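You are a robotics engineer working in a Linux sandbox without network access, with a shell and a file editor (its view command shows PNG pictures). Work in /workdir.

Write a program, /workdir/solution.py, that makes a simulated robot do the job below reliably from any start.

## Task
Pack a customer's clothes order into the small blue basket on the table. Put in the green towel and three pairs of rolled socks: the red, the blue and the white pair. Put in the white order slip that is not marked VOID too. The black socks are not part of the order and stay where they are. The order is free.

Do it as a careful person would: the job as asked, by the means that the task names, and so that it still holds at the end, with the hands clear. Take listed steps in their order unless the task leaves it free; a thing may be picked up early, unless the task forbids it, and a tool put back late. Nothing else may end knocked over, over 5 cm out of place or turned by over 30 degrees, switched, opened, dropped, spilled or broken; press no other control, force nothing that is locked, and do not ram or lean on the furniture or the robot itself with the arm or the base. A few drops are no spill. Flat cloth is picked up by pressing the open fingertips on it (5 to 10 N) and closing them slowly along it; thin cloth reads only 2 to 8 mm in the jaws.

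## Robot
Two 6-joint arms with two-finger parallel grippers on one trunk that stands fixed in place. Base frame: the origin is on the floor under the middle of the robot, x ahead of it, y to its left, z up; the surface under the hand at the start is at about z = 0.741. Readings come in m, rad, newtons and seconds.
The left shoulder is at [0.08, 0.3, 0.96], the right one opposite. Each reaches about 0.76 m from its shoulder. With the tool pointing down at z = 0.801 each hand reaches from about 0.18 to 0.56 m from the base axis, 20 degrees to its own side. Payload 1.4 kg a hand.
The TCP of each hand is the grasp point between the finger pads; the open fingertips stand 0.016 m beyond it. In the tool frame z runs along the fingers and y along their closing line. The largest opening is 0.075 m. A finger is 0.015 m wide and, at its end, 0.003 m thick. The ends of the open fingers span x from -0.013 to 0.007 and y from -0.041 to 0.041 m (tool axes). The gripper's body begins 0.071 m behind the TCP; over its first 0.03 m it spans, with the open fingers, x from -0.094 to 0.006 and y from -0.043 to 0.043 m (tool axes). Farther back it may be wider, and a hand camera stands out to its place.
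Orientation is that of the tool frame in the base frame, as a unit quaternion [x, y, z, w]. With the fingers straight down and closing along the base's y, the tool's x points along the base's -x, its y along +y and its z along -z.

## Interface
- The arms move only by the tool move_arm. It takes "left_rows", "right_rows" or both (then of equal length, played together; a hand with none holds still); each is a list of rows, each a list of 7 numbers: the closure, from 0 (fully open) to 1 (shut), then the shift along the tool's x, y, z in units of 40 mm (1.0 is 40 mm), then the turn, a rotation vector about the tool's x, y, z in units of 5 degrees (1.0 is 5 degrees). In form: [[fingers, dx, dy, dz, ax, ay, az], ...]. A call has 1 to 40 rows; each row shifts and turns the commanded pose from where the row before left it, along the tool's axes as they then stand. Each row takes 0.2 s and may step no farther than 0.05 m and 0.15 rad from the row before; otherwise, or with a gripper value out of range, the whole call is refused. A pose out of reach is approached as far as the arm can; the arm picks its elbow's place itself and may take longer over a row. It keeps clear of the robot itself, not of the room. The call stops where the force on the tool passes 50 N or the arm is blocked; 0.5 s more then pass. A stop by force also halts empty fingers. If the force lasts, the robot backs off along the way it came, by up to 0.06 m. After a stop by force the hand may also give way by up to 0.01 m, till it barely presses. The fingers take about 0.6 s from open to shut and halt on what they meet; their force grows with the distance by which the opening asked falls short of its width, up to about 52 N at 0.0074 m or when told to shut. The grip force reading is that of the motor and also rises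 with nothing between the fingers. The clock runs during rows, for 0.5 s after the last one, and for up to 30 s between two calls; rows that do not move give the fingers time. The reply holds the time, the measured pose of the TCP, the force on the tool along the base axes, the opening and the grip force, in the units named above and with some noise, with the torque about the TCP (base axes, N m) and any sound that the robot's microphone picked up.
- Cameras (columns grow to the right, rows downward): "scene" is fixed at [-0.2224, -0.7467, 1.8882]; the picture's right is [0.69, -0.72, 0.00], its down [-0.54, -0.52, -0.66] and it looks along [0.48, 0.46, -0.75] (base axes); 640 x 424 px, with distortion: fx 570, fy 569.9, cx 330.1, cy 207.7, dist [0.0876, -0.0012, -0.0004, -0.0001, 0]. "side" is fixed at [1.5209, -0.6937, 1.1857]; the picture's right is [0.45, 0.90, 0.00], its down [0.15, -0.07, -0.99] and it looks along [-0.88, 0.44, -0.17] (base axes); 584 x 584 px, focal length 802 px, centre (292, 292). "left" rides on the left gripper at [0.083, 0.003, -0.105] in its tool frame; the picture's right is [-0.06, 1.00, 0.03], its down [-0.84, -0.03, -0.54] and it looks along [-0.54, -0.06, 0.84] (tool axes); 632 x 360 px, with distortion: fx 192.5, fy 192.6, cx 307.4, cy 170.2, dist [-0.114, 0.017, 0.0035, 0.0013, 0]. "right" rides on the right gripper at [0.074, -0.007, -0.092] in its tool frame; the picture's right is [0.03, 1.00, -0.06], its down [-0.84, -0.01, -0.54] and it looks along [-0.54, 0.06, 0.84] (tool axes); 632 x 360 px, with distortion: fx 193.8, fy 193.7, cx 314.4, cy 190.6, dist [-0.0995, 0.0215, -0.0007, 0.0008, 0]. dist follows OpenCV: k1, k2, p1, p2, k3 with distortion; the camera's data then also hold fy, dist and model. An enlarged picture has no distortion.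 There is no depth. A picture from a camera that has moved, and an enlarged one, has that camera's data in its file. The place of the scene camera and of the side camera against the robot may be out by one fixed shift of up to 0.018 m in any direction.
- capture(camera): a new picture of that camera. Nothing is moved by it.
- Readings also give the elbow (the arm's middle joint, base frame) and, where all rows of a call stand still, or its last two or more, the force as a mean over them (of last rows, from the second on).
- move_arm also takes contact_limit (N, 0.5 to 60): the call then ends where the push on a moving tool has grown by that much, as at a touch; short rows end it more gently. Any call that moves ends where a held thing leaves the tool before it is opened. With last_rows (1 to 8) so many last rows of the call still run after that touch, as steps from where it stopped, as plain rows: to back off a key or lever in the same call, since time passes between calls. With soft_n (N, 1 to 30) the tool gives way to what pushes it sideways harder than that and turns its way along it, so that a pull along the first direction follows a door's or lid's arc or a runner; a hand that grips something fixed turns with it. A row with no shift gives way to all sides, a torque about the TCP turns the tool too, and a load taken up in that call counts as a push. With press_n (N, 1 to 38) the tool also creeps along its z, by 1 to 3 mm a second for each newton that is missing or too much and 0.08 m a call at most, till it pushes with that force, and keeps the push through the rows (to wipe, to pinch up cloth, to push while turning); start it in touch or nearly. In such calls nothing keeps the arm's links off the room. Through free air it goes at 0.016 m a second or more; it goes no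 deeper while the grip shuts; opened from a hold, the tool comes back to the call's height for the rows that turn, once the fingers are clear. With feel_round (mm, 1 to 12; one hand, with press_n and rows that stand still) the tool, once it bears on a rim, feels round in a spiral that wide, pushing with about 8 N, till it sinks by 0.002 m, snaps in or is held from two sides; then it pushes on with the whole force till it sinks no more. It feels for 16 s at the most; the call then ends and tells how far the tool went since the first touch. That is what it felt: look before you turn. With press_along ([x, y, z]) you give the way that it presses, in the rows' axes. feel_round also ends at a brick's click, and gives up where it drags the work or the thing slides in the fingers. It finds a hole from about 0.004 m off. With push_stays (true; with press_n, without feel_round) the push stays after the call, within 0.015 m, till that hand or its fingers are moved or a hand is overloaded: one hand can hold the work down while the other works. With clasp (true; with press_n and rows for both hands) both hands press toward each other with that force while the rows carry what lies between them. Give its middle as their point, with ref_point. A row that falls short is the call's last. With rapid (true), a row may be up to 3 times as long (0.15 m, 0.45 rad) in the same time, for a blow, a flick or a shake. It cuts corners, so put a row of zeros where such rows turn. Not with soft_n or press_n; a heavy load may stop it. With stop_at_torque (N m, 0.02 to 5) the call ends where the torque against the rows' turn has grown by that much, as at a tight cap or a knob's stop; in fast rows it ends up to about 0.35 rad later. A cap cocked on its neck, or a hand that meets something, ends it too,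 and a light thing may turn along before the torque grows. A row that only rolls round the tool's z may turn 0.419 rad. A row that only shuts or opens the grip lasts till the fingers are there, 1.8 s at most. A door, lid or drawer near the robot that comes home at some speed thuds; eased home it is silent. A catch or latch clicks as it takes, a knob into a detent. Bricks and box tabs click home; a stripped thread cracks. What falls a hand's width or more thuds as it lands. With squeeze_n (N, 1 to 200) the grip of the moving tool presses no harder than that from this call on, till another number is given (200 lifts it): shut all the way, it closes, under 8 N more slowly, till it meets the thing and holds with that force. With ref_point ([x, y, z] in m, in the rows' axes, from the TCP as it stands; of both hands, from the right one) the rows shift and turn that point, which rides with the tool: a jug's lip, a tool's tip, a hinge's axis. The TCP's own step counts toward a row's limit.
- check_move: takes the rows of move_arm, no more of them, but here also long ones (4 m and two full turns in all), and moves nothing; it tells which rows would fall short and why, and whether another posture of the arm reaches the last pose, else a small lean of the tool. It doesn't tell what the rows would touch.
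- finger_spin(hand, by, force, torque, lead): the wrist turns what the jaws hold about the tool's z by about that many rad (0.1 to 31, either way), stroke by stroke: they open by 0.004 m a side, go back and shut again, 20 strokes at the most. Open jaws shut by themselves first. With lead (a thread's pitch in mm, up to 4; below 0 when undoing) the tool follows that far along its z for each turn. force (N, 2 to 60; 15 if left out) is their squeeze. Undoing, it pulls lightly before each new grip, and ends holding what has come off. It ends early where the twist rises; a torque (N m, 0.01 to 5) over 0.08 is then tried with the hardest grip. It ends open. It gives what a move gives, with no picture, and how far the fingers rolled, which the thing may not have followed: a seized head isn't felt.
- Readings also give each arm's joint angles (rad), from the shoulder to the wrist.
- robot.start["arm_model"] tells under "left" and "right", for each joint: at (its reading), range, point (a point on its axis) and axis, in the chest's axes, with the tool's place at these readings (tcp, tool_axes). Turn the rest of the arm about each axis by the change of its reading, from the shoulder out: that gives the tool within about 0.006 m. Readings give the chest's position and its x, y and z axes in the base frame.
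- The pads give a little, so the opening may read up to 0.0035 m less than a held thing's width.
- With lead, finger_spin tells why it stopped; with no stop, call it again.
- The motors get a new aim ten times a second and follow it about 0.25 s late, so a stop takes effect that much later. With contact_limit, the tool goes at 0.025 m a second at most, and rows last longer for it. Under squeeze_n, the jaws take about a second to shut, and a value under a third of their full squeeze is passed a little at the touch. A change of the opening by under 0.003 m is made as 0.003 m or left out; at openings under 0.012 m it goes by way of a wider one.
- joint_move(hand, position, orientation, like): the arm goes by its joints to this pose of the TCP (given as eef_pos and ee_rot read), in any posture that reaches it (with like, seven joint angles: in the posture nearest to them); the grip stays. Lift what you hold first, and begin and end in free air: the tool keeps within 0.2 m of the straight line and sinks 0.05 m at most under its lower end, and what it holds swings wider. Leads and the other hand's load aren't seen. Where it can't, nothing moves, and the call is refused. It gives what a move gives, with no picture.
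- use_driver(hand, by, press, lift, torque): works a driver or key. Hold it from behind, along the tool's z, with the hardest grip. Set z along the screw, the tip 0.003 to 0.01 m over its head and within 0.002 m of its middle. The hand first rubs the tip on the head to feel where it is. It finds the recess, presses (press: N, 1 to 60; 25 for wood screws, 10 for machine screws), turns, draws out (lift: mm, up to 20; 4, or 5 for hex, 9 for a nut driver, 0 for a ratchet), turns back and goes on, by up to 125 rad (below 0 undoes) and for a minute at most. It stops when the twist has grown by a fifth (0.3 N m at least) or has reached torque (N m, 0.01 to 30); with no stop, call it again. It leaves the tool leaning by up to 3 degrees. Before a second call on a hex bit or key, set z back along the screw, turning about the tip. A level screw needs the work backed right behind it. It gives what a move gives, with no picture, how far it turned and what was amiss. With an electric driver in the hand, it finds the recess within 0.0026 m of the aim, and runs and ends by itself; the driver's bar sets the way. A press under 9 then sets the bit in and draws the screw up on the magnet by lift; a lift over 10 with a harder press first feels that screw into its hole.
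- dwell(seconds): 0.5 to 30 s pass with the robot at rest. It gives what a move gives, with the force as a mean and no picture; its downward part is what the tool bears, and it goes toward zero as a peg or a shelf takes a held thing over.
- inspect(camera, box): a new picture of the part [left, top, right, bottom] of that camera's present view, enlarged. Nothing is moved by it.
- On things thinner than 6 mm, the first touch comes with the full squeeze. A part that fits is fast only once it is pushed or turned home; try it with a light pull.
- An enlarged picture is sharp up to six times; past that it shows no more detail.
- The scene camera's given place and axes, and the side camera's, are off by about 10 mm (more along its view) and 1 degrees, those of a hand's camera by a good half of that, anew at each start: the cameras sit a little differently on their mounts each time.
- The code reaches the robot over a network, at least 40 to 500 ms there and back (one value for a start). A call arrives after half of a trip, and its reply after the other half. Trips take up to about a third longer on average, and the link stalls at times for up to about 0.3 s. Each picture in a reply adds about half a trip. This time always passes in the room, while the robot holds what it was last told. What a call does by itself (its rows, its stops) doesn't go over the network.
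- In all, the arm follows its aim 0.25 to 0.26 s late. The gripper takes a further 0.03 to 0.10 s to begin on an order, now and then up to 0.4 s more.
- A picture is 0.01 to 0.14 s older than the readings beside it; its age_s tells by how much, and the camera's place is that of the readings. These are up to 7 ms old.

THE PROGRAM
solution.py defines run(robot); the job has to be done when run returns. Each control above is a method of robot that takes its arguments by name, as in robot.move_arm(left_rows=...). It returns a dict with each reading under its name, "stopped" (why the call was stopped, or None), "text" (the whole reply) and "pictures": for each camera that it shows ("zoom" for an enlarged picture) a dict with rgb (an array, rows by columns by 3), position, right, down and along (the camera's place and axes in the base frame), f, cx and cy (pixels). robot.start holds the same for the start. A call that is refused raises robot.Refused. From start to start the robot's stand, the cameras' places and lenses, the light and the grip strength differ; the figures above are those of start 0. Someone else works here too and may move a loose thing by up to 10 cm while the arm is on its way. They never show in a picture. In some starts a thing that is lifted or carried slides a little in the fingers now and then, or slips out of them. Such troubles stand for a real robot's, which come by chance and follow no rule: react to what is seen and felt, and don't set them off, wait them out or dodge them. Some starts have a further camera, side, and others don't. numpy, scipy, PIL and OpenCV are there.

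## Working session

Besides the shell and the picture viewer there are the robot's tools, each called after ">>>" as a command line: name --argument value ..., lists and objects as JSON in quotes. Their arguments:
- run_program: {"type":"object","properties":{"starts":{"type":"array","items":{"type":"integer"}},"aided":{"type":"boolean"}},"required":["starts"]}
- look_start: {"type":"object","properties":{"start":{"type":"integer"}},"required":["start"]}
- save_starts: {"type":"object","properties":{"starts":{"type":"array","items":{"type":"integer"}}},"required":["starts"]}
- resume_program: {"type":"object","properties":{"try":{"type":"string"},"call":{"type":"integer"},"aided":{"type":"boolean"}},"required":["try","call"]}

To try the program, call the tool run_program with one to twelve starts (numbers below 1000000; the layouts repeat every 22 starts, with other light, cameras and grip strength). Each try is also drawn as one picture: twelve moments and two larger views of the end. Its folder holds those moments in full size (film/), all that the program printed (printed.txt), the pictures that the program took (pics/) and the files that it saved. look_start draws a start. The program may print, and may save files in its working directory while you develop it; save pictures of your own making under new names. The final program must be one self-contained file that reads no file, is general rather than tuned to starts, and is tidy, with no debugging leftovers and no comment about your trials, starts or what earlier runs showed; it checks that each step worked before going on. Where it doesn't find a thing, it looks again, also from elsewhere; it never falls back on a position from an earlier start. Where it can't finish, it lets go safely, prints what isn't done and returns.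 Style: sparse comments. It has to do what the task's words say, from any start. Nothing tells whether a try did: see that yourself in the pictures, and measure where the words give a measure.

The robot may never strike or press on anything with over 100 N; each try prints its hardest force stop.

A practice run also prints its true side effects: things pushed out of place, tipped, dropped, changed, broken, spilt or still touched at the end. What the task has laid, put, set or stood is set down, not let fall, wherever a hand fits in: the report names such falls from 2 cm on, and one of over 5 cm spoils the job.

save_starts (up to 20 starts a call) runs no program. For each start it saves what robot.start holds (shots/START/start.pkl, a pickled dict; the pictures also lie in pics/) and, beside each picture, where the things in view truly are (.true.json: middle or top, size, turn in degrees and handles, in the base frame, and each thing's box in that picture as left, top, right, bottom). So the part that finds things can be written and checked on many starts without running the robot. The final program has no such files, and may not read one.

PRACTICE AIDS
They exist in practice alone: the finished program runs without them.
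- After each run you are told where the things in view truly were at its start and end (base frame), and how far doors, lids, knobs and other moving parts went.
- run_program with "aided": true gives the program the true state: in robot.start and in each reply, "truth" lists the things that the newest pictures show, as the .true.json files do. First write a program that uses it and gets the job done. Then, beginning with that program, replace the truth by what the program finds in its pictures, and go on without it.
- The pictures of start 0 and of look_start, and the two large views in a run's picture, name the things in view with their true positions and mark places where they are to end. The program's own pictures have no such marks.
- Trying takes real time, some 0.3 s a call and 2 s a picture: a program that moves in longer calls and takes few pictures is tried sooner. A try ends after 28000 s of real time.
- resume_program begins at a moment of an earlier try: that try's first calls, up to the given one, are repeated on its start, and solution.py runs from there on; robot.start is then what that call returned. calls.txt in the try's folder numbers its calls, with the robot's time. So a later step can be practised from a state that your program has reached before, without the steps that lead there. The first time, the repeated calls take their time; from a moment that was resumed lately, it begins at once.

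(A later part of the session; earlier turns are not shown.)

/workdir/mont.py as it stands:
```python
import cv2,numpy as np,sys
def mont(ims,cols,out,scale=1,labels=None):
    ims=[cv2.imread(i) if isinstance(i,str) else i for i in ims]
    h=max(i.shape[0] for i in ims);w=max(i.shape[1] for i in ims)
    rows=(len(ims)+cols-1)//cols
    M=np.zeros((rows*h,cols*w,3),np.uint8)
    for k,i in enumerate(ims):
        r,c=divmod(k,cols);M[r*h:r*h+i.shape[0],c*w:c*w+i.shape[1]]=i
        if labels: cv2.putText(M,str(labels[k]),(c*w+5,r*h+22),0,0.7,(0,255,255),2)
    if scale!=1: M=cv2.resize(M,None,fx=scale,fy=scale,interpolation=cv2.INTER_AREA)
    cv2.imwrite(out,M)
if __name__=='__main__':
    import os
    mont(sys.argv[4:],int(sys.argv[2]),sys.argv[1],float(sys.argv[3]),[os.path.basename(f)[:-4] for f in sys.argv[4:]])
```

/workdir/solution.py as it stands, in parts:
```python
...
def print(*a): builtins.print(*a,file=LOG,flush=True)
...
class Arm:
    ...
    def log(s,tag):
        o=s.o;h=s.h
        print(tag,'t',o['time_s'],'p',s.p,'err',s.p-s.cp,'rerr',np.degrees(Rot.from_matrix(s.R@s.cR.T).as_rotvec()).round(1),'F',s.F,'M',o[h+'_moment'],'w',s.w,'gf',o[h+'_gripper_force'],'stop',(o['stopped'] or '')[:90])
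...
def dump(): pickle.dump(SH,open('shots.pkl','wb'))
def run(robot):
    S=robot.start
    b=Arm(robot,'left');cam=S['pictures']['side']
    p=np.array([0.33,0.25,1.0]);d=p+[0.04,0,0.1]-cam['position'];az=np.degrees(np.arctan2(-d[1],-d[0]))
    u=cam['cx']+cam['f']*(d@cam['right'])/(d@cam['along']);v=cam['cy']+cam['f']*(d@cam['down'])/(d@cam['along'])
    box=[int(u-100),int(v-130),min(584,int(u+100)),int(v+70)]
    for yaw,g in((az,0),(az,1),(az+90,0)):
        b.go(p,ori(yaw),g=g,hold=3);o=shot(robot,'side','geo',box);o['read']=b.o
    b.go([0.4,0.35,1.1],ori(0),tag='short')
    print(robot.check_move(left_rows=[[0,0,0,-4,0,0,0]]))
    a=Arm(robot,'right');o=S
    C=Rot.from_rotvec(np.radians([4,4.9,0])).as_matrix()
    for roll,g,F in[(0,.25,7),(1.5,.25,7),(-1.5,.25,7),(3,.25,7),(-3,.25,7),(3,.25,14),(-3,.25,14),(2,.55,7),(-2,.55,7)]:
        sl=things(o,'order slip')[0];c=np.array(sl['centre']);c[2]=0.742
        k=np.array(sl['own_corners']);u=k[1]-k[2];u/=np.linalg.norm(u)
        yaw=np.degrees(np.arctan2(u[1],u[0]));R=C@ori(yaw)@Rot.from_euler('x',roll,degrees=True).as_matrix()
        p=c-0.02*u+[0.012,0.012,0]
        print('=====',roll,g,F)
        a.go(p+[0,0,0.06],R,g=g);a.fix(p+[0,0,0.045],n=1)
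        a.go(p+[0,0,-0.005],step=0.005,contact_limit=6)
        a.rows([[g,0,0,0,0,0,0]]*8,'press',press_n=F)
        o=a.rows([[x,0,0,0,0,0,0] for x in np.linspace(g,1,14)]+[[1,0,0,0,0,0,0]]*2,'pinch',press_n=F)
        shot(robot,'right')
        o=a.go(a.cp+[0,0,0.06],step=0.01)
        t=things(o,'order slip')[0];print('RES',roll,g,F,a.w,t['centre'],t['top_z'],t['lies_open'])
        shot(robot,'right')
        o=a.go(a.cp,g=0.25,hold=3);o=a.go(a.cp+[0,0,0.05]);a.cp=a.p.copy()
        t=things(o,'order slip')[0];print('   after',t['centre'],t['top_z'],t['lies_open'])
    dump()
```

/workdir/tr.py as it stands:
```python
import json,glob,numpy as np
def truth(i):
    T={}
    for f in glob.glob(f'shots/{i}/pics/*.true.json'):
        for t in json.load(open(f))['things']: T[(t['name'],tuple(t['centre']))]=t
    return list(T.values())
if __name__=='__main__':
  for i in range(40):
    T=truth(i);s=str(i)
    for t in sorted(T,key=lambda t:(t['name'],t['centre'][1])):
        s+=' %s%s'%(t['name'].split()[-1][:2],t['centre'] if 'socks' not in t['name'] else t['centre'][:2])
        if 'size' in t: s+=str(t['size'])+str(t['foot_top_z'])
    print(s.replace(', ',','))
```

```bash
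cd /workdir; mkdir -p src; cat > src/a_arm.py <<'E'
"""Packs the order slip, three pairs of socks and the green towel into the blue basket.

A hand pose is [x, y, z, lean, side, roll]: the TCP, the fingers' lean away from the
shoulder, their lean out of the arm's plane, and the turn about their own direction.
"""
import itertools

import cv2
import numpy as np
from scipy.optimize import least_squares
from scipy.spatial.transform import Rotation

DOWN = np.diag([-1.0, 1.0, -1.0])
UP = np.array([0, 0, 1.0, 0, 0, 0])
OPEN = 0.075
TIP = 0.016


def turn(axes, angles):
    return Rotation.from_euler(axes, angles).as_matrix()


def spin(vector):
    return Rotation.from_rotvec(vector).as_matrix()


def about_z(angle):
    return spin(np.multiply.outer(angle, [0, 0, 1.0]))


def norm(v):
    return np.linalg.norm(v, axis=-1)


def unit(v):
    return v / np.maximum(norm(v), 1e-9)[..., None]


def circle(count):
    angle = np.arange(count) * 2 * np.pi / count
    return np.c_[np.cos(angle), np.sin(angle)]


def grid(*values):
    return np.array(list(itertools.product(*values)), float)


class Arm:
    """One arm with its camera. Poses are true ones; `error` maps them to the readings."""

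    def __init__(self, robot, name):
        self.robot, self.name = robot, name
        self.sign = 1 if name == "left" else -1
        model = robot.start["arm_model"][name]
        points, axes = np.array(model["point"]), np.array(model["tool_axes"])
        wrist = points[6] + axes[2] * ((points[5] - points[6]) @ axes[2])
        self.hand = axes @ (model["tcp"] - wrist)
        self.base = np.r_[points[0, :2], points[1, 2]] + robot.start["chest position"]
        self.crank = norm((points[1] - points[0])[:2])
        self.links = norm(np.diff([points[1], points[3], points[4], wrist], axis=0))
        # Six joint offsets, a shift of the arm, and a turn and a shift of its camera.
        self.error = np.zeros(15)
        self.sigma = np.repeat([0.035, 0.004, 0.012, 0.008], [6, 3, 3, 3])
        self.read(robot.start)
        self.opening = OPEN
        self.pitch_sum = model["at"][4] + self.joints[2] + self.joints[3]
        self.pitch_limit, self.roll_limit = model["range"][4][1], model["range"][6][1]
        picture = robot.start["pictures"][name]
        self.lens_axes = self.read_axes.T @ picture_axes(picture)
        self.lens = self.read_axes.T @ (picture["position"] - self.read_tcp)

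    def read(self, reply):
        self.read_tcp = np.array(reply[self.name + "_eef_pos"])
        self.read_axes = Rotation.from_quat(reply[self.name + "_ee_rot"]).as_matrix()
        self.width = reply[self.name + "_gripper_width"]
        self.joints = self.inverse(self.pose_of(self.read_tcp, self.read_axes))

    def pose_of(self, tcp, axes):
        wrist = tcp - axes @ self.hand - self.base
        local = about_z(-np.arctan2(wrist[..., 1], wrist[..., 0])) @ axes @ DOWN
        return np.concatenate([tcp, Rotation.from_matrix(local).as_euler("YXZ") * [-1, 1, 1]], -1)

    def beyond_forearm(self, angles):
        """The tool's axes and the way from the forearm's end to the TCP, in the arm's plane."""
        axes = turn("YXZ", angles * [-1, 1, 1]) @ DOWN
        lean = angles[..., 0]
        return axes, axes @ self.hand + self.links[2] * np.stack([np.sin(lean), 0 * lean, -np.cos(lean)], -1)

    def inverse(self, pose):
        """Heading, slopes of the upper arm and the forearm, and the three wrist angles."""
        way = self.beyond_forearm(pose[..., 3:])[1].T
        x, y, z = (pose[..., :3] - self.base).T
        ahead = np.sqrt(np.maximum(x * x + y * y - way[1] ** 2, 1e-6))
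        out, up = ahead - way[0] - self.crank, z - way[2]
        span, slope = np.hypot(out, up), np.arctan2(out, up)
        a, b = self.links[:2]
        upper = slope - np.arccos(np.clip((a * a + span ** 2 - b * b) / (2 * a * span), -1, 1))
        fore = slope + np.arccos(np.clip((b * b + span ** 2 - a * a) / (2 * b * span), -1, 1))
        heading = np.arctan2(y, x) - np.arctan2(way[1], ahead)
        return np.concatenate([np.stack([heading, upper, fore], -1), pose[..., 3:]], -1)

    def forward(self, joints):
        """TCP, tool axes, elbow and the forearm's end."""
        axes, way = self.beyond_forearm(joints[..., 3:])
        plane = about_z(joints[..., 0])
        upper, fore = (np.stack([np.sin(a), 0 * a, np.cos(a)], -1) for a in joints.T[1:3])
        elbow = self.links[0] * upper + [self.crank, 0, 0]
        end = elbow + self.links[1] * fore
        tcp, elbow, end = (self.base + (plane @ p[..., None])[..., 0] for p in (end + way, elbow, end))
        return tcp, plane @ axes, elbow, end

    def offsets(self):
        e = self.error
        return np.array([e[0], e[1], e[1] + e[2], -e[1:4].sum(), e[4], e[5]])

    def joints_for(self, pose):
        return self.inverse(pose - np.r_[self.error[6:9], 0, 0, 0]) - self.offsets()

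    def frame(self, joints):
        tcp, axes = self.forward(joints + self.offsets())[:2]
        return tcp + self.error[6:9], axes

    def camera(self, joints, play):
        tcp, axes = self.frame(joints + np.r_[0, 0, 0, play])
        tilt, tips = spin(self.error[9:12]), np.array([0, 0, TIP])
        return tcp + axes @ (tips + tilt @ (self.lens - tips) + self.error[12:]), axes @ tilt @ self.lens_axes

    @property
    def pose(self):
        return self.pose_of(*self.frame(self.joints))

    def reaches(self, pose, spare=0.0):
        _, upper, fore, lean, side, roll = self.joints_for(pose).T
        return ((fore - upper > 0.42 + 2 * spare) & (fore - upper < 2.6) & (abs(side) < 1.2)
                & (abs(self.pitch_sum - fore - lean) < self.pitch_limit - 0.06 - spare)
                & (abs(roll) < self.roll_limit - 0.04 - spare))

    def leaned(self, poses):
        """The poses with the least extra lean that brings them into reach."""
        poses = np.atleast_2d(poses)
        tries = poses[:, None] + np.outer(np.arange(0, 1.7, 0.02), [0, 0, 0, 1, 0, 0])
        fits = self.reaches(tries.reshape(-1, 6)).reshape(len(poses), -1)
        return tries[np.arange(len(poses)), fits.argmax(1)]

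    def path(self, stops, step=0.03):
        """Poses, one for each row, through the stops."""
        def pace(poses):
            d = np.diff(poses, axis=0)
            return np.r_[0, np.cumsum(np.maximum(norm(d[:, :3]) / step, norm(d[:, 3:]) / 0.1) + 1e-6)]

        poses = np.array(stops)
        for density in (3, 1):
            at = pace(poses)
            new = np.linspace(0, at[-1], int(np.ceil(at[-1] * density)) + 1)
            poses = self.leaned(np.stack([np.interp(new, at, column) for column in poses.T], 1))
        return poses[1:]

    def body(self, poses, opening):
        """Balls that cover the hand and the forearm, the two fingertips first."""
        w = opening / 2
        pairs = [(-0.003, w + 0.002, 0.006, 0.01), (-0.02, w + 0.002, -0.025, 0.024),
                 (0, w + 0.02, -0.058, 0.012), (-0.045, w + 0.02, -0.058, 0.012),
                 (-0.088, w + 0.012, -0.058, 0.012), (0, 0.04, -0.072, 0.012), (-0.085, 0.04, -0.072, 0.012)]
        balls = [(x, s * y, z, r) for x, y, z, r in pairs for s in (1, -1)]
        balls += [(-0.045, 0, z, 0.036) for z in (-0.1, -0.14, -0.18)]
        balls = np.array(balls + [(0.085, 0, -0.117, 0.02), (0.05, 0, -0.12, 0.012), (0.02, 0, -0.12, 0.012)])
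        joints = self.inverse(poses)
        tcp, axes, elbow, end = self.forward(joints)
        heading, lean = joints[:, 0], joints[:, 3]
        out = np.c_[np.cos(heading) * np.cos(lean), np.sin(heading) * np.cos(lean), np.sin(lean)]
        links = [end + (elbow - end) * part for part in (0, 0.2, 0.4, 0.6)] + [tcp - axes @ self.hand + 0.07 * out]
        centres = np.concatenate([tcp[:, None] + balls[:, :3] @ axes.transpose(0, 2, 1), np.stack(links, 1)], 1)
        return centres, np.r_[balls[:, 3], [0.042] * len(links)]

    def send(self, rows, **options):
        reply = self.robot.move_arm(**{self.name + "_rows": np.array(rows, float).tolist()}, **options)
        self.read(reply)
        return not reply["stopped"] and "out of reach" not in reply["text"]

    def follow(self, poses, **options):
        """True if the hand went through all the poses without being stopped."""
        tcp, axes, rows = self.read_tcp, self.read_axes, []
        for next_tcp, next_axes in zip(*self.forward(self.joints_for(poses))[:2]):
            rotation = Rotation.from_matrix(axes.T @ next_axes).as_rotvec()
            parts = int(max(norm(next_tcp - tcp) / 0.048, norm(rotation) / 0.145)) + 1
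            for _ in range(parts):
                shift = axes.T @ (next_tcp - tcp) / parts
                rows.append([1 - self.opening / OPEN, *shift / 0.04, *np.degrees(rotation) / parts / 5])
                axes = axes @ spin(rotation / parts)
            tcp = next_tcp
        return all(self.send(rows[i:i + 40], **options) for i in range(0, len(rows), 40))

    def move(self, *stops, step=0.03, **options):
        return self.follow(self.path([self.pose, *stops], step), **options)

    def settle(self, goal, within=0.003):
        for _ in range(3):
            off = self.pose - goal
            if norm(off[:3]) < within and norm(off[3:]) < 3 * within:
                break
            self.move(goal)

    def grip(self, opening, rows=1, wait=0, **options):
        widths = np.r_[np.linspace(min(self.width, OPEN), opening, rows + 1)[1:], [opening] * wait]
        self.opening = opening
        return self.send([[np.clip(1 - w / OPEN, 0, 1), 0, 0, 0, 0, 0, 0] for w in widths], **options)


E
cat > src/b_see.py <<'E'
def picture_axes(picture):
    return Rotation.from_matrix(np.c_[picture["right"], picture["down"], picture["along"]]).as_matrix()


class FixedCamera:
    joints = None

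    def __init__(self, robot, name):
        picture = robot.start["pictures"][name]
        self.name, self.place, self.axes = name, np.array(picture["position"]), picture_axes(picture)
        self.error = np.zeros(6)
        self.sigma = np.repeat([0.017, 0.017], 3)

    def camera(self, joints, play):
        return self.place + self.error[:3], spin(self.error[3:]) @ self.axes


def morph(mask, operation, size):
    disc = cv2.getStructuringElement(cv2.MORPH_ELLIPSE, (size, size))
    return cv2.morphologyEx(mask.astype(np.uint8), operation, disc)


def contours(mask):
    found = cv2.findContours(mask.astype(np.uint8), cv2.RETR_LIST, cv2.CHAIN_APPROX_NONE)[0]
    outer = [c[:, 0] for c in found if cv2.contourArea(c, oriented=True) < -20]
    return sorted(outer, key=cv2.contourArea, reverse=True)


def sample(image, pixels, outside=0):
    pixels = pixels.astype(np.float32)
    if pixels.ndim == 2:
        return sample(image, pixels[None], outside)[0]
    return cv2.remap(image.astype(np.float32), pixels, None, cv2.INTER_LINEAR, borderValue=outside)


class View:
    """A white-balanced picture, with the state of the arm or stand that its camera is on."""

    def __init__(self, picture, rig):
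        self.rig, self.joints = rig, rig.joints
        self.focal = np.array([picture["f"], picture.get("fy", picture["f"])])
        self.middle = np.array([picture["cx"], picture["cy"]])
        self.dist = np.array(picture.get("dist", np.zeros(5)), float)
        self.error, self.sigma = np.zeros(3), np.full(3, 0.008)
        rgb = cv2.GaussianBlur(np.asarray(picture["rgb"], np.float32) / 255, (0, 0), 0.7)
        for tint in (0.35, 0.15):
            few = rgb[::4, ::4].reshape(-1, 3)
            top = few.max(1)
            grey = few[(top > 0.2) & (top < 0.92) & (top - few.min(1) < tint * top)]
            if len(grey) > 300:
                rgb /= np.median(grey / grey.mean(1, keepdims=True), 0)
        self.rgb = rgb
        self.hue, self.saturation, self.value = cv2.split(cv2.cvtColor(rgb, cv2.COLOR_RGB2HSV))
        self.hidden = np.ones(self.hue.shape, np.uint8)
        self.hidden[4:-4, 4:-4] = 0
        if isinstance(rig, Arm):
            self.hide_fingers(rig)

    def camera(self):
        return self.rig.camera(self.joints, self.error)

    def pixels(self, points):
        place, axes = self.camera()
        local = (points - place) @ axes
        x, y = (local[..., i] / np.maximum(local[..., 2], 1e-3) for i in (0, 1))
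        k1, k2, p1, p2, k3 = self.dist
        shrink = np.minimum(1, 3.5 / np.hypot(x, y + 1e-9))
        x, y = x * shrink, y * shrink
        r2 = x * x + y * y
        radial = 1 + r2 * (k1 + r2 * (k2 + r2 * k3)) + 2 * (p1 * y + p2 * x)
        return np.stack([x * radial + p2 * r2, y * radial + p1 * r2], -1) * self.focal + self.middle

    def rays(self, pixels):
        flat = ((pixels - self.middle) / self.focal).reshape(-1, 1, 2)
        flat = cv2.undistortPointsIter(flat, np.eye(3), self.dist, None, None, (cv2.TERM_CRITERIA_COUNT, 30, 0))
        return unit(np.c_[flat[:, 0], np.ones(len(flat))])

    def on_level(self, pixels, z):
        place, axes = self.camera()
        rays = self.rays(pixels) @ axes.T
        return place[:2] + rays[:, :2] * (z - place[2]) / np.minimum(rays[:, 2:], -0.05)

    def cover(self, points, margin):
        mask = np.zeros_like(self.hidden)
        hull = cv2.convexHull(np.clip(self.pixels(points), -3000, 3000).astype(np.int32))
        return morph(cv2.fillConvexPoly(mask, hull, 1), cv2.MORPH_DILATE, 2 * margin + 1)

    def hide_fingers(self, arm):
        tcp, axes = arm.frame(arm.joints)
        w = arm.width / 2
        finger = np.r_[grid([0.007, -0.013], [w, w + 0.003], [TIP]), grid([0.007, -0.094], [w, w + 0.028], [-0.06])]
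        for part in (finger, finger * [1, -1, 1], grid([0.007, -0.094], [-0.05, 0.05], [-0.055, -0.11])):
            self.hidden |= self.cover(tcp + part @ axes.T, 9)

    def colour(self, name):
        hue, saturation, value = self.hue, self.saturation, self.value
        if name == "red":
            return ((hue > 328) | (hue < 13)) & (saturation > 0.55) & (value > 0.08)
        if name in ("blue", "basket"):
            return (hue > 182) & (hue < 245) & (saturation > 0.45) & (value > 0.08)
        if name == "towel":
            return (hue > 105) & (hue < 178) & (saturation > 0.14) & (saturation < 0.75) & (value > 0.15)
        if name == "black":
            return value < 0.13
        return (saturation < 0.3) & (value > 0.3)

    def tangents(self, outline):
        """Normals of planes through the camera that touch the outline where it isn't hidden."""
        rays = self.rays(outline)
        along = unit(rays.mean(0))
        right = unit(np.cross([0, 1, 0], along))
        across = circle(24) @ np.array([right, np.cross(along, right)])
        reach = rays @ across.T / (rays @ along)[:, None]
        seen = sample(self.hidden, outline, 1)[reach.argmax(0)] == 0
        return unit(across - np.outer(reach.max(0), along))[seen]


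def find_lens(arm, views):
    """Corrects the camera's place on the hand by where its open fingertips show."""
    brightest = np.max([view.value for view in views], 0)
    view = views[0]
    tips = np.array([[0.006, y, TIP - 0.001] for y in (-0.039, 0.039)])
    tcp, axes = arm.frame(view.joints)
    found = []
    for u, v in view.pixels(tcp + tips @ axes.T).astype(int):
        window = brightest[v - 35:v + 70, u - 40:u + 40]
        dark, light = np.percentile(window[-25:], 15), np.median(window[:35])
        parts = [c for c in contours(window < (dark + light) / 2) if c[:, 1].max() == len(window) - 1]
        if not parts or parts[0][:, 1].min() == 0:
            return
        finger = parts[0]
        found.append(finger[finger[:, 1] <= finger[:, 1].min() + 1].mean(0) + [u - 40, v - 36])
    rays = view.rays(np.array(found)) @ arm.lens_axes.T
    across = np.eye(3) - rays[:, :, None] * rays[:, None]
    lens = np.linalg.solve(across.sum(0), (across @ tips[..., None]).sum(0))[:, 0]
    if norm(lens - arm.lens) < 0.035 and norm(across[0] @ (lens - tips[0])) < 0.003:
        arm.lens = lens
        arm.sigma[12:] = 0.002


class Thing:
    """A convex shape on the table. `error` is how it differs from its first sighting and usual size."""

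    def __init__(self, name, centre, yaw=0.0):
        self.name, self.first = name, np.r_[centre, yaw]
        self.error = np.zeros(6)
        self.sigma = np.array([0.2, 0.2, 1, 0.1, 0.01, 0.04])
        if name == "basket":
            self.usual = np.array([0.18, 0.18, 0.2])
            rings = [(0.98, 1), (1, 0.96), (FOOT, 0)]
            self.shape = np.concatenate([np.c_[circle(72) * r, np.full(72, z)] for r, z in rings])
        elif name in ("slip", "towel"):
            self.usual = np.array([0.06, 0.0425, 0.001] if name == "slip" else [0.152, 0.152, 0.01])
            self.shape = grid([-1, 1], [-1, 1], [1])
        else:
            self.usual = np.array([0.042, 0.036, 0.052])
            self.sigma[4] = 0.02
            ball = np.concatenate([np.c_[circle(32) * np.cos(a), np.full(32, np.sin(a))]
                                   for a in np.linspace(-1.5, 1.5, 15)])
            self.shape = ball / np.linalg.norm(ball, 2.5, axis=1)[:, None] * [1, 1, 0.5] + [0, 0, 0.5]

    @property
    def centre(self):
        return self.first[:2] + self.error[:2]

    @property
    def yaw(self):
        return self.first[2] + self.error[2]

    @property
    def size(self):
        """Half length, half width and height."""
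        scale, long, high = self.error[3:]
        return self.usual * np.exp(scale + np.array([long, -long, high]))

    def points(self, table):
        c, s = np.cos(self.yaw), np.sin(self.yaw)
        return self.shape * self.size @ np.array([[c, s, 0], [-s, c, 0], [0, 0, 1]]) + np.r_[self.centre, table]


class Table:
    def __init__(self, guess):
        self.guess, self.error, self.sigma = guess, np.zeros(1), np.array([0.2])

    @property
    def z(self):
        return self.guess + self.error[0]


def misfit(sightings, table):
    """By how many pixels each sighting (view, thing, tangents) misses its thing."""
    cameras = {view: view.camera() for view in {s[0] for s in sightings}}
    shapes = {thing: thing.points(table.z) for thing in {s[1] for s in sightings}}
    return [(unit(shapes[thing] - cameras[view][0]) @ (cameras[view][1] @ tangents.T)).max(0) * view.focal[0]
            for view, thing, tangents in sightings]


def adjust(free, sightings, table, tolerances=(6, 1.5)):
    """Fits the errors of the free things, views, cameras and table to the sightings."""
    sigma = np.concatenate([item.sigma for item in free])
    cuts = np.cumsum([len(item.sigma) for item in free])[:-1]

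    def residuals(x, tolerance):
        for item, error in zip(free, np.split(x * sigma, cuts)):
            item.error = error
        miss = np.concatenate(misfit(sightings, table)) / tolerance
        return np.r_[np.sign(miss) * np.sqrt(np.log1p(miss * miss)) * 0.7, x]

    x = np.concatenate([item.error for item in free]) / sigma
    for tolerance in tolerances:
        x = least_squares(residuals, x, args=(tolerance,), ftol=1e-3, max_nfev=30).x
    residuals(x, 1)


FOOT = 0.72
CELL = 0.002
CORNER = np.array([0.1, -0.9])
PLAN = CORNER + CELL * np.stack(np.meshgrid(np.arange(330), np.arange(900)), -1)


def at_height(xy, z):
    return np.concatenate([xy, np.full(xy.shape[:-1] + (1,), z)], -1)


def box_of(points):
    """Centre, length, width and heading of the smallest rectangle round the points."""
    centre, (a, b), angle = cv2.minAreaRect((points * 1000).astype(np.float32))
    return np.array(centre) / 1000, max(a, b) / 1000, min(a, b) / 1000, np.radians(angle + 90 * (b > a))


class Patch:
    """A patch in a view's plan at height z."""

    def __init__(self, view, contour, z):
        self.view, self.z, self.score = view, z, 0.0
        self.rim = CORNER + CELL * contour
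        self.area = cv2.contourArea(contour) * CELL ** 2
        self.solidity = cv2.contourArea(contour) / cv2.contourArea(cv2.convexHull(contour))
        self.centre, self.length, self.width, self.yaw = box_of(self.rim)
        self.fill = self.area / (self.length * self.width)
        self.shown = 1 - self.read(view.hidden, self.rim, 1).mean()

    def read(self, image, points, outside=0):
        return sample(image, self.view.pixels(at_height(points, self.z)), outside)

    def tangents(self):
        return self.view.tangents(self.view.pixels(at_height(self.rim, self.z)))

    def contrast(self, image):
        """How much brighter it is just inside the rim than outside, along most of the rim."""
        out = unit(self.rim - self.centre) * 0.005
        ratio = (self.read(image, self.rim - out) + 0.03) / (self.read(image, self.rim + out, 1) + 0.03)
        return np.percentile(np.log(ratio), [15, 30, 50]).mean()

    def roundness(self):
        """Near 1 for the outline of a sock roll."""
        if not (0.045 < self.width < 0.105 and 0.06 < self.length < 0.135):
            return 0.0
        return np.exp(-((self.fill - 0.82) / 0.09) ** 2 - (max(0.97 - self.solidity, 0) / 0.08) ** 2
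                      - ((self.width - 0.075) / 0.025) ** 2)

    def squareness(self):
        """Near 1 for the outline of a flat slip."""
        if not (0.06 < self.width < 0.115 and 0.09 < self.length < 0.165):
            return 0.0
        return np.exp(-(max(0.94 - self.fill, 0) / 0.07) ** 2 - ((self.length / self.width - 1.41) / 0.3) ** 2)

    def sharpen(self, image):
        """Replaces the rim of a bright rectangle by the crossings of its four edges."""
        axes = about_z(self.yaw)[:2, :2].T
        across, lines = np.linspace(-0.012, 0.008, 81), []
        for normal, along, depth, half in ((axes[0], axes[1], self.length, self.width),
                                           (axes[1], axes[0], self.width, self.length)):
            for side in (normal, -normal):
                feet = self.centre + side * depth / 2 + np.outer(np.linspace(-0.38, 0.38, 30) * half, along)
                fall = -np.gradient(self.read(image, feet[:, None] + np.outer(across, side)), axis=1)
                weight = np.maximum(fall - 0.5 * fall.max(1, keepdims=True), 1e-9)
                edge = feet + np.outer(weight @ across / weight.sum(1), side)
                edge = edge[self.read(self.view.hidden, edge, 1) == 0]
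                if len(edge) < 10:
                    return
                dx, dy, x, y = cv2.fitLine((edge * 1000).astype(np.float32), cv2.DIST_L1, 0, 0.01, 0.001)[:, 0]
                lines.append([dy, -dx, (dy * x - dx * y) / 1000])
        pairs = np.array(list(itertools.product(lines[:2], lines[2:])), float)
        self.rim = np.linalg.solve(pairs[..., :2], pairs[..., 2:])[..., 0]

    def is_stamped(self):
        """The VOID stamp is bold and dark; the order's print is faint."""
        inside = grid(*[np.linspace(-0.4, 0.4, 40) * side for side in (self.length, self.width)])
        inside = self.centre + inside @ about_z(self.yaw)[:2, :2].T
        paper = self.read(self.view.rgb[..., 0], inside)[self.read(self.view.hidden, inside, 1) == 0]
        return len(paper) > 0 and np.mean(paper < 0.5 * np.percentile(paper, 80)) > 0.05


def patches(view, name, table):
    """What could be the named thing in this view, the likeliest first."""
    z = table + {"slip": 0.001, "towel": 0.01}.get(name, 0.026)
    pixels = view.pixels(at_height(PLAN, z))
    found = []
    if name in ("slip", "white"):
        white = view.rgb.min(2)
        plan = sample(white * (view.saturation < 0.35), pixels)
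        for level in np.geomspace(0.2, 0.95, 20):
            mask = morph(morph(plan > level, cv2.MORPH_CLOSE, 5), cv2.MORPH_OPEN, 11)
            for contour in contours(mask):
                if 0.002 < cv2.contourArea(contour) * CELL ** 2 < 0.018:
                    patch = Patch(view, contour, z)
                    likeness = patch.squareness() if name == "slip" else patch.roundness()
                    patch.score = likeness * patch.contrast(white) * 2.5 * patch.shown
                    found.append(patch)
    else:
        plan = morph(sample(view.colour(name), pixels) > 0.5, cv2.MORPH_CLOSE, 3)
        for contour in contours(morph(plan, cv2.MORPH_OPEN, 7 if name == "towel" else 15)):
            patch = Patch(view, contour, z)
            if name == "towel":
                patch.score = min(patch.area / 0.03, 3) * (patch.length < 0.75)
            else:
                patch.score = patch.roundness() * patch.shown
            found.append(patch)
    distinct = []
    for patch in sorted(found, key=lambda p: -p.score):
        if patch.score > 0.2 and all(norm(patch.centre - other.centre) > 0.04 for other in distinct):
            distinct.append(patch)
    if name == "slip":
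        distinct = [patch for patch in distinct if not patch.is_stamped()]
        for patch in distinct:
            patch.sharpen(white)
    return distinct


def basket_outline(view):
    blobs = contours(morph(view.colour("basket"), cv2.MORPH_CLOSE, 3))
    return blobs[0].astype(float) if blobs and cv2.contourArea(blobs[0]) > 3500 else None


E
cat > e4.py <<'E'
import pickle
def run(robot):
    S=robot.start;T=S['truth'];g=lambda n:[t for t in T if t['name']==n][0]
    B=np.array(g('small basket')['centre'][:2]);z0,top=g('small basket')['foot_top_z'];R=g('small basket')['size'][0]/2
    A={n:Arm(robot,n) for n in('right','left')};rec=[]
    def cap(n):
        p=robot.capture(camera=n)['pictures'][n];rec.append((n,p,{k:(a.joints,a.width) for k,a in A.items()}))
    for a in A.values(): print(a.move([0.29,a.sign*0.42,1.03,0,0,-a.sign*0.55]),end=' ')
    for n in('scene','right','left'): cap(n)
    for n,a in A.items():
        s=a.sign
        near=B+unit(a.base[:2]-B)*0.14
        for P in ([*near,top+0.1,0.3,0,0],[B[0]-0.05,B[1]+s*(R+0.2),top+0.07,0,0,-s*1.2],[B[0]-0.06,B[1]+s*(R+0.17),top+0.04,0,0,s*1.1]):
            print(a.move(np.array(P)),end=' ');cap(n)
        a.move([0.29,a.sign*0.42,1.03,0,0,-a.sign*0.55])
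    pickle.dump((S,rec),open('rec.pkl','wb'))
E
cat src/a_arm.py src/b_see.py e4.py > solution.py; cat > t1.py <<'E'
from solution import *
from mont import mont
import sys,time
from tr import truth
class Rb: pass
def tru(T):
    d={}
    so=sorted([t for t in T if 'socks' in t['name']],key=lambda t:-t['centre'][1]);so[:2]=sorted(so[:2],key=lambda t:t['centre'][0])
    for n,t in zip(['red','blue','white','black'],so): d[n]=t
    for t in T:
        n={'order slip':'slip','green towel':'towel','small basket':'basket'}.get(t['name'])
        if n: d[n]=t
    return d
if __name__=='__main__':
    r=Rb();r.start=pickle.load(open('shots/0/start.pkl','rb'))
    for n in('left','right'):
        a=Arm(r,n);print(a.hand,a.links,a.joints,a.forward(a.joints)[0],a.read_tcp,a.pose,a.pitch_sum)
        print(a.path([a.pose,[0.29,a.sign*0.42,1.03,0,0,-a.sign*0.55]]).round(2)[-2:])
E
python3 t1.py
```

```text
[ 4.39646522e-02 -6.74842240e-05  1.66223313e-01] [0.26399663 0.25229826 0.07399734] [-0.0037961   0.45692625  1.82516044 -0.00200964 -0.00799744 -0.00621185] [0.3962 0.2976 0.8933] [0.3962 0.2976 0.8933] [ 0.3962      0.2976      0.8933     -0.00200964 -0.00799744 -0.00621185] 2.902460809183153
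[[ 0.3   0.41  1.02 -0.   -0.   -0.49]
 [ 0.29  0.42  1.03  0.06  0.   -0.55]]
[ 4.40033273e-02 -6.17515515e-05  1.66258047e-01] [0.26396418 0.25223309 0.07397794] [-2.87994214e-01  4.61367602e-01  1.84600038e+00  2.49104851e-03
 -1.33960530e-03  2.95995840e-01] [ 0.3811 -0.4088  0.8875] [ 0.3811 -0.4088  0.8875] [ 0.3811     -0.4088      0.8875      0.00249105 -0.00133961  0.29599584] 2.902151426715816
[[ 0.3  -0.42  1.01  0.   -0.    0.51]
 [ 0.29 -0.42  1.03  0.06  0.    0.55]]
```

>>> run_program --starts '[0,1,3,5,7,8,10,11,13,15]' --aided true

```text
start 0: the program ran to its end; ended at 42 s after 19 calls; force stops 0; side effects: none; picture: runs/007_start0/film.png
truly, at the start (base frame, m): order slip middle [0.46, -0.52, 0.742], its own corners [[0.518, -0.572, 0.741], [0.528, -0.483, 0.741], [0.403, -0.468, 0.741], [0.392, -0.557, 0.741]], 100% lying open; small basket middle [0.441, -0.075, 0.843], turned 87.0 degrees; green towel middle [0.456, 0.305, 0.747], its own corners [[0.294, 0.154, 0.744], [0.31, 0.471, 0.744], [0.311, 0.471, 0.75], [0.294, 0.154, 0.75]], 53% lying open; rolled socks middle [0.279, -0.343, 0.767]; rolled socks middle [0.427, -0.35, 0.767]; rolled socks middle [0.273, -0.469, 0.767]; rolled socks middle [0.306, -0.64, 0.767]
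truly, at the end (base frame, m): order slip middle [0.46, -0.52, 0.742], its own corners [[0.518, -0.572, 0.741], [0.528, -0.483, 0.741], [0.403, -0.468, 0.741], [0.392, -0.557, 0.741]], 100% lying open; small basket middle [0.441, -0.075, 0.843], turned 87.0 degrees; green towel middle [0.456, 0.305, 0.747], its own corners [[0.294, 0.154, 0.744], [0.31, 0.471, 0.744], [0.311, 0.471, 0.75], [0.294, 0.154, 0.75]], 53% lying open; rolled socks middle [0.279, -0.343, 0.767]; rolled socks middle [0.427, -0.35, 0.767]; rolled socks middle [0.273, -0.469, 0.767]; rolled socks middle [0.306, -0.64, 0.767]
True True True True True True True True

start 1: the program ran to its end; ended at 41 s after 19 calls; force stops 0; side effects: none; picture: runs/007_start1/film.png
truly, at the start (base frame, m): order slip middle [0.43, -0.493, 0.657], its own corners [[0.48, -0.542, 0.656], [0.493, -0.462, 0.656], [0.381, -0.443, 0.656], [0.367, -0.523, 0.656]], 100% lying open; small basket middle [0.432, -0.092, 0.75], turned 84.0 degrees; green towel middle [0.462, 0.249, 0.661], its own corners [[0.31, 0.121, 0.659], [0.338, 0.404, 0.659], [0.339, 0.404, 0.664], [0.31, 0.121, 0.665]], 53% lying open; rolled socks middle [0.275, -0.325, 0.68]; rolled socks middle [0.408, -0.339, 0.68]; rolled socks middle [0.264, -0.439, 0.68]
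truly, at the end (base frame, m): order slip middle [0.43, -0.493, 0.657], its own corners [[0.48, -0.542, 0.656], [0.493, -0.462, 0.656], [0.381, -0.443, 0.656], [0.367, -0.523, 0.656]], 100% lying open; small basket middle [0.432, -0.092, 0.75], turned 84.0 degrees; green towel middle [0.462, 0.249, 0.661], its own corners [[0.31, 0.121, 0.659], [0.338, 0.404, 0.659], [0.339, 0.404, 0.664], [0.31, 0.121, 0.665]], 53% lying open; rolled socks middle [0.275, -0.325, 0.68]; rolled socks middle [0.408, -0.339, 0.68]; rolled socks middle [0.264, -0.439, 0.68]; rolled socks middle [0.287, -0.594, 0.68]
True True True True True True True True

start 3: the program ran to its end; ended at 37 s after 19 calls; force stops 0; side effects: none; picture: runs/007_start3/film.png
truly, at the start (base frame, m): order slip middle [0.511, -0.444, 0.663], its own corners [[0.567, -0.485, 0.662], [0.568, -0.405, 0.662], [0.454, -0.404, 0.662], [0.453, -0.484, 0.662]], 100% lying open; small basket middle [0.45, -0.05, 0.762], turned 93.0 degrees; green towel middle [0.426, 0.29, 0.667], its own corners [[0.297, 0.141, 0.665], [0.281, 0.424, 0.665], [0.281, 0.424, 0.67], [0.297, 0.141, 0.67]], 53% lying open; rolled socks middle [0.332, -0.304, 0.685]; rolled socks middle [0.464, -0.296, 0.685]; rolled socks middle [0.338, -0.417, 0.685]; rolled socks middle [0.385, -0.567, 0.685]; folded pyjama trousers middle [0.812, -0.248, 0.76]; striped scarf middle [0.827, -0.229, 0.798], its own corners [[0.676, -0.242, 0.774], [0.744, -0.103, 0.764], [0.743, -0.101, 0.779], [0.672, -0.242, 0.794]], 26% lying open; clear plastic bag middle [0.837, -0.252, 0.749]
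truly, at the end (base frame, m): order slip middle [0.511, -0.444, 0.663], its own corners [[0.567, -0.485, 0.662], [0.568, -0.405, 0.662], [0.454, -0.404, 0.662], [0.453, -0.484, 0.662]], 100% lying open; small basket middle [0.45, -0.05, 0.762], turned 93.0 degrees; green towel middle [0.426, 0.29, 0.667], its own corners [[0.297, 0.141, 0.665], [0.281, 0.424, 0.665], [0.281, 0.424, 0.67], [0.297, 0.141, 0.67]], 53% lying open; rolled socks middle [0.332, -0.304, 0.685]; rolled socks middle [0.464, -0.296, 0.685]; rolled socks middle [0.338, -0.417, 0.685]; rolled socks middle [0.385, -0.567, 0.685]
True True True True True True True True

start 5: the program ran to its end; ended at 40 s after 19 calls; force stops 0; side effects: none; picture: runs/007_start5/film.png
truly, at the start (base frame, m): order slip middle [0.525, -0.441, 0.654], its own corners [[0.574, -0.488, 0.653], [0.586, -0.411, 0.653], [0.476, -0.394, 0.653], [0.464, -0.471, 0.653]], 100% lying open; small basket middle [0.521, -0.051, 0.746], turned 85.0 degrees; green towel middle [0.545, 0.281, 0.658], its own corners [[0.399, 0.154, 0.656], [0.423, 0.431, 0.656], [0.423, 0.431, 0.661], [0.399, 0.154, 0.661]], 53% lying open; rolled socks middle [0.372, -0.281, 0.676]; rolled socks middle [0.501, -0.292, 0.676]; rolled socks middle [0.362, -0.391, 0.676]
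truly, at the end (base frame, m): order slip middle [0.525, -0.441, 0.654], its own corners [[0.574, -0.488, 0.653], [0.586, -0.411, 0.653], [0.476, -0.394, 0.653], [0.464, -0.471, 0.653]], 100% lying open; small basket middle [0.521, -0.051, 0.746], turned 85.0 degrees; green towel middle [0.545, 0.281, 0.658], its own corners [[0.399, 0.154, 0.656], [0.423, 0.431, 0.656], [0.423, 0.431, 0.661], [0.399, 0.154, 0.661]], 53% lying open; rolled socks middle [0.372, -0.281, 0.676]; rolled socks middle [0.501, -0.292, 0.676]; rolled socks middle [0.362, -0.391, 0.676]; rolled socks middle [0.387, -0.542, 0.676]
True True True True True True True True

start 7: the program ran to its end; ended at 40 s after 19 calls; force stops 0; side effects: none; picture: runs/007_start7/film.png
truly, at the start (base frame, m): order slip middle [0.545, -0.506, 0.725], its own corners [[0.604, -0.554, 0.725], [0.61, -0.467, 0.725], [0.486, -0.458, 0.725], [0.48, -0.545, 0.725]], 100% lying open; small basket middle [0.504, -0.073, 0.831], turned 90.0 degrees; green towel middle [0.499, 0.299, 0.73], its own corners [[0.349, 0.144, 0.728], [0.349, 0.453, 0.728], [0.349, 0.453, 0.734], [0.349, 0.144, 0.734]], 53% lying open; rolled socks middle [0.359, -0.342, 0.75]; rolled socks middle [0.504, -0.342, 0.75]; rolled socks middle [0.359, -0.466, 0.75]; rolled socks middle [0.401, -0.631, 0.75]
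truly, at the end (base frame, m): order slip middle [0.545, -0.506, 0.725], its own corners [[0.604, -0.554, 0.725], [0.61, -0.467, 0.725], [0.486, -0.458, 0.725], [0.48, -0.545, 0.725]], 100% lying open; small basket middle [0.504, -0.073, 0.831], turned 90.0 degrees; green towel middle [0.499, 0.299, 0.73], its own corners [[0.349, 0.144, 0.728], [0.349, 0.453, 0.728], [0.349, 0.453, 0.734], [0.349, 0.144, 0.734]], 53% lying open; rolled socks middle [0.359, -0.342, 0.75]; rolled socks middle [0.504, -0.342, 0.75]; rolled socks middle [0.359, -0.466, 0.75]; rolled socks middle [0.401, -0.631, 0.75]
True True True True True True True True

start 8: the program ran to its end; ended at 39 s after 19 calls; force stops 0; side effects: none; picture: runs/007_start8/film.png
truly, at the start (base frame, m): order slip middle [0.43, -0.367, 0.745], its own corners [[0.488, -0.42, 0.745], [0.5, -0.33, 0.745], [0.373, -0.314, 0.745], [0.361, -0.404, 0.745]], 100% lying open; small basket middle [0.413, 0.083, 0.851], turned 87.0 degrees; green towel middle [0.43, 0.468, 0.75], its own corners [[0.266, 0.316, 0.747], [0.284, 0.636, 0.747], [0.284, 0.636, 0.754], [0.266, 0.316, 0.754]], 53% lying open; rolled socks middle [0.248, -0.186, 0.771]; rolled socks middle [0.397, -0.195, 0.771]; rolled socks middle [0.241, -0.314, 0.771]; rolled socks middle [0.274, -0.487, 0.771]; folded pyjama trousers middle [0.794, -0.186, 0.858]; folded joggers middle [0.803, -0.183, 0.826]; clear plastic bag middle [0.821, -0.193, 0.843]; folded jumper middle [0.799, -0.197, 0.795]; striped scarf middle [0.813, -0.166, 0.901], its own corners [[0.642, -0.161, 0.873], [0.735, -0.014, 0.864], [0.735, -0.012, 0.881], [0.637, -0.16, 0.896]], 26% lying open; folded pyjama top middle [0.804, -0.189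, 0.762]; folded vest middle [0.824, -0.187, 0.885]
truly, at the end (base frame, m): order slip middle [0.43, -0.367, 0.745], its own corners [[0.488, -0.42, 0.745], [0.5, -0.33, 0.745], [0.373, -0.314, 0.745], [0.361, -0.404, 0.745]], 100% lying open; small basket middle [0.413, 0.083, 0.851], turned 87.0 degrees; green towel middle [0.43, 0.468, 0.75], its own corners [[0.266, 0.316, 0.747], [0.284, 0.636, 0.747], [0.284, 0.636, 0.754], [0.266, 0.316, 0.754]], 53% lying open; rolled socks middle [0.248, -0.186, 0.771]; rolled socks middle [0.397, -0.195, 0.771]; rolled socks middle [0.241, -0.314, 0.771]; rolled socks middle [0.274, -0.487, 0.771]
True True True True True True True True

start 10: the program ran to its end; ended at 40 s after 19 calls; force stops 0; side effects: none; picture: runs/007_start10/film.png
truly, at the start (base frame, m): order slip middle [0.513, -0.513, 0.642], its own corners [[0.561, -0.562, 0.642], [0.575, -0.484, 0.642], [0.465, -0.465, 0.642], [0.452, -0.543, 0.642]], 100% lying open; small basket middle [0.516, -0.123, 0.729], turned 84.0 degrees; green towel middle [0.546, 0.208, 0.646], its own corners [[0.398, 0.084, 0.644], [0.426, 0.36, 0.644], [0.426, 0.36, 0.65], [0.398, 0.084, 0.65]], 53% lying open; rolled socks middle [0.363, -0.35, 0.664]; rolled socks middle [0.492, -0.363, 0.664]; rolled socks middle [0.352, -0.461, 0.664]
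truly, at the end (base frame, m): order slip middle [0.513, -0.513, 0.642], its own corners [[0.561, -0.562, 0.642], [0.575, -0.484, 0.642], [0.465, -0.465, 0.642], [0.452, -0.543, 0.642]], 100% lying open; small basket middle [0.516, -0.123, 0.729], turned 84.0 degrees; green towel middle [0.546, 0.208, 0.646], its own corners [[0.398, 0.084, 0.644], [0.426, 0.36, 0.644], [0.426, 0.36, 0.65], [0.398, 0.084, 0.65]], 53% lying open; rolled socks middle [0.363, -0.35, 0.664]; rolled socks middle [0.492, -0.363, 0.664]; rolled socks middle [0.352, -0.461, 0.664]; rolled socks middle [0.373, -0.612, 0.664]
True True True True True True True True

start 11: the program ran to its end; ended at 38 s after 19 calls; force stops 0; side effects: none; picture: runs/007_start11/film.png
truly, at the start (base frame, m): order slip middle [0.526, -0.519, 0.673], its own corners [[0.576, -0.567, 0.672], [0.588, -0.488, 0.672], [0.476, -0.47, 0.672], [0.463, -0.55, 0.672]], 100% lying open; small basket middle [0.521, -0.118, 0.766], turned 85.0 degrees; green towel middle [0.545, 0.223, 0.677], its own corners [[0.395, 0.092, 0.675], [0.419, 0.376, 0.675], [0.419, 0.376, 0.68], [0.395, 0.092, 0.68]], 53% lying open; rolled socks middle [0.368, -0.354, 0.695]; rolled socks middle [0.5, -0.365, 0.695]; rolled socks middle [0.358, -0.468, 0.695]; rolled socks middle [0.384, -0.623, 0.695]
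truly, at the end (base frame, m): order slip middle [0.526, -0.519, 0.673], its own corners [[0.576, -0.567, 0.672], [0.588, -0.488, 0.672], [0.476, -0.47, 0.672], [0.463, -0.55, 0.672]], 100% lying open; small basket middle [0.521, -0.118, 0.766], turned 85.0 degrees; green towel middle [0.545, 0.223, 0.677], its own corners [[0.395, 0.092, 0.675], [0.419, 0.376, 0.675], [0.419, 0.376, 0.68], [0.395, 0.092, 0.68]], 53% lying open; rolled socks middle [0.368, -0.354, 0.695]; rolled socks middle [0.5, -0.365, 0.695]; rolled socks middle [0.358, -0.468, 0.695]; rolled socks middle [0.384, -0.623, 0.695]
True True True True True True True True

start 13: the program ran to its end; ended at 38 s after 19 calls; force stops 0; side effects: none; picture: runs/007_start13/film.png
truly, at the start (base frame, m): order slip middle [0.542, -0.498, 0.644], its own corners [[0.594, -0.543, 0.644], [0.602, -0.465, 0.644], [0.491, -0.453, 0.644], [0.483, -0.531, 0.644]], 100% lying open; small basket middle [0.52, -0.106, 0.738], turned 88.0 degrees; green towel middle [0.529, 0.229, 0.648], its own corners [[0.388, 0.094, 0.646], [0.399, 0.373, 0.646], [0.399, 0.373, 0.652], [0.389, 0.094, 0.652]], 53% lying open; rolled socks middle [0.381, -0.344, 0.666]; rolled socks middle [0.511, -0.349, 0.666]; rolled socks middle [0.377, -0.455, 0.666]
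truly, at the end (base frame, m): order slip middle [0.542, -0.498, 0.644], its own corners [[0.594, -0.543, 0.644], [0.602, -0.465, 0.644], [0.491, -0.453, 0.644], [0.483, -0.531, 0.644]], 100% lying open; small basket middle [0.52, -0.106, 0.738], turned 88.0 degrees; green towel middle [0.529, 0.229, 0.648], its own corners [[0.388, 0.094, 0.646], [0.399, 0.373, 0.646], [0.399, 0.373, 0.652], [0.389, 0.094, 0.652]], 53% lying open; rolled socks middle [0.381, -0.344, 0.666]; rolled socks middle [0.511, -0.349, 0.666]; rolled socks middle [0.377, -0.455, 0.666]; rolled socks middle [0.408, -0.606, 0.666]
True True True True True True True True

start 15: the program ran to its end; ended at 37 s after 19 calls; force stops 0; side effects: none; picture: runs/007_start15/film.png
truly, at the start (base frame, m): order slip middle [0.487, -0.431, 0.761], its own corners [[0.545, -0.485, 0.761], [0.557, -0.394, 0.761], [0.429, -0.376, 0.761], [0.417, -0.467, 0.761]], 100% lying open; small basket middle [0.474, 0.024, 0.868], turned 86.0 degrees; green towel middle [0.496, 0.411, 0.767], its own corners [[0.328, 0.26, 0.764], [0.35, 0.583, 0.764], [0.35, 0.583, 0.77], [0.329, 0.26, 0.77]], 53% lying open; rolled socks middle [0.305, -0.247, 0.788]; rolled socks middle [0.456, -0.257, 0.788]; rolled socks middle [0.296, -0.376, 0.788]; rolled socks middle [0.328, -0.551, 0.788]
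truly, at the end (base frame, m): order slip middle [0.487, -0.431, 0.761], its own corners [[0.545, -0.485, 0.761], [0.557, -0.394, 0.761], [0.429, -0.376, 0.761], [0.417, -0.467, 0.761]], 100% lying open; small basket middle [0.474, 0.024, 0.868], turned 86.0 degrees; green towel middle [0.496, 0.411, 0.767], its own corners [[0.328, 0.26, 0.764], [0.35, 0.583, 0.764], [0.35, 0.583, 0.77], [0.329, 0.26, 0.77]], 53% lying open; rolled socks middle [0.305, -0.247, 0.788]; rolled socks middle [0.456, -0.257, 0.788]; rolled socks middle [0.296, -0.376, 0.788]; rolled socks middle [0.328, -0.551, 0.788]
True True True True True True True True
```

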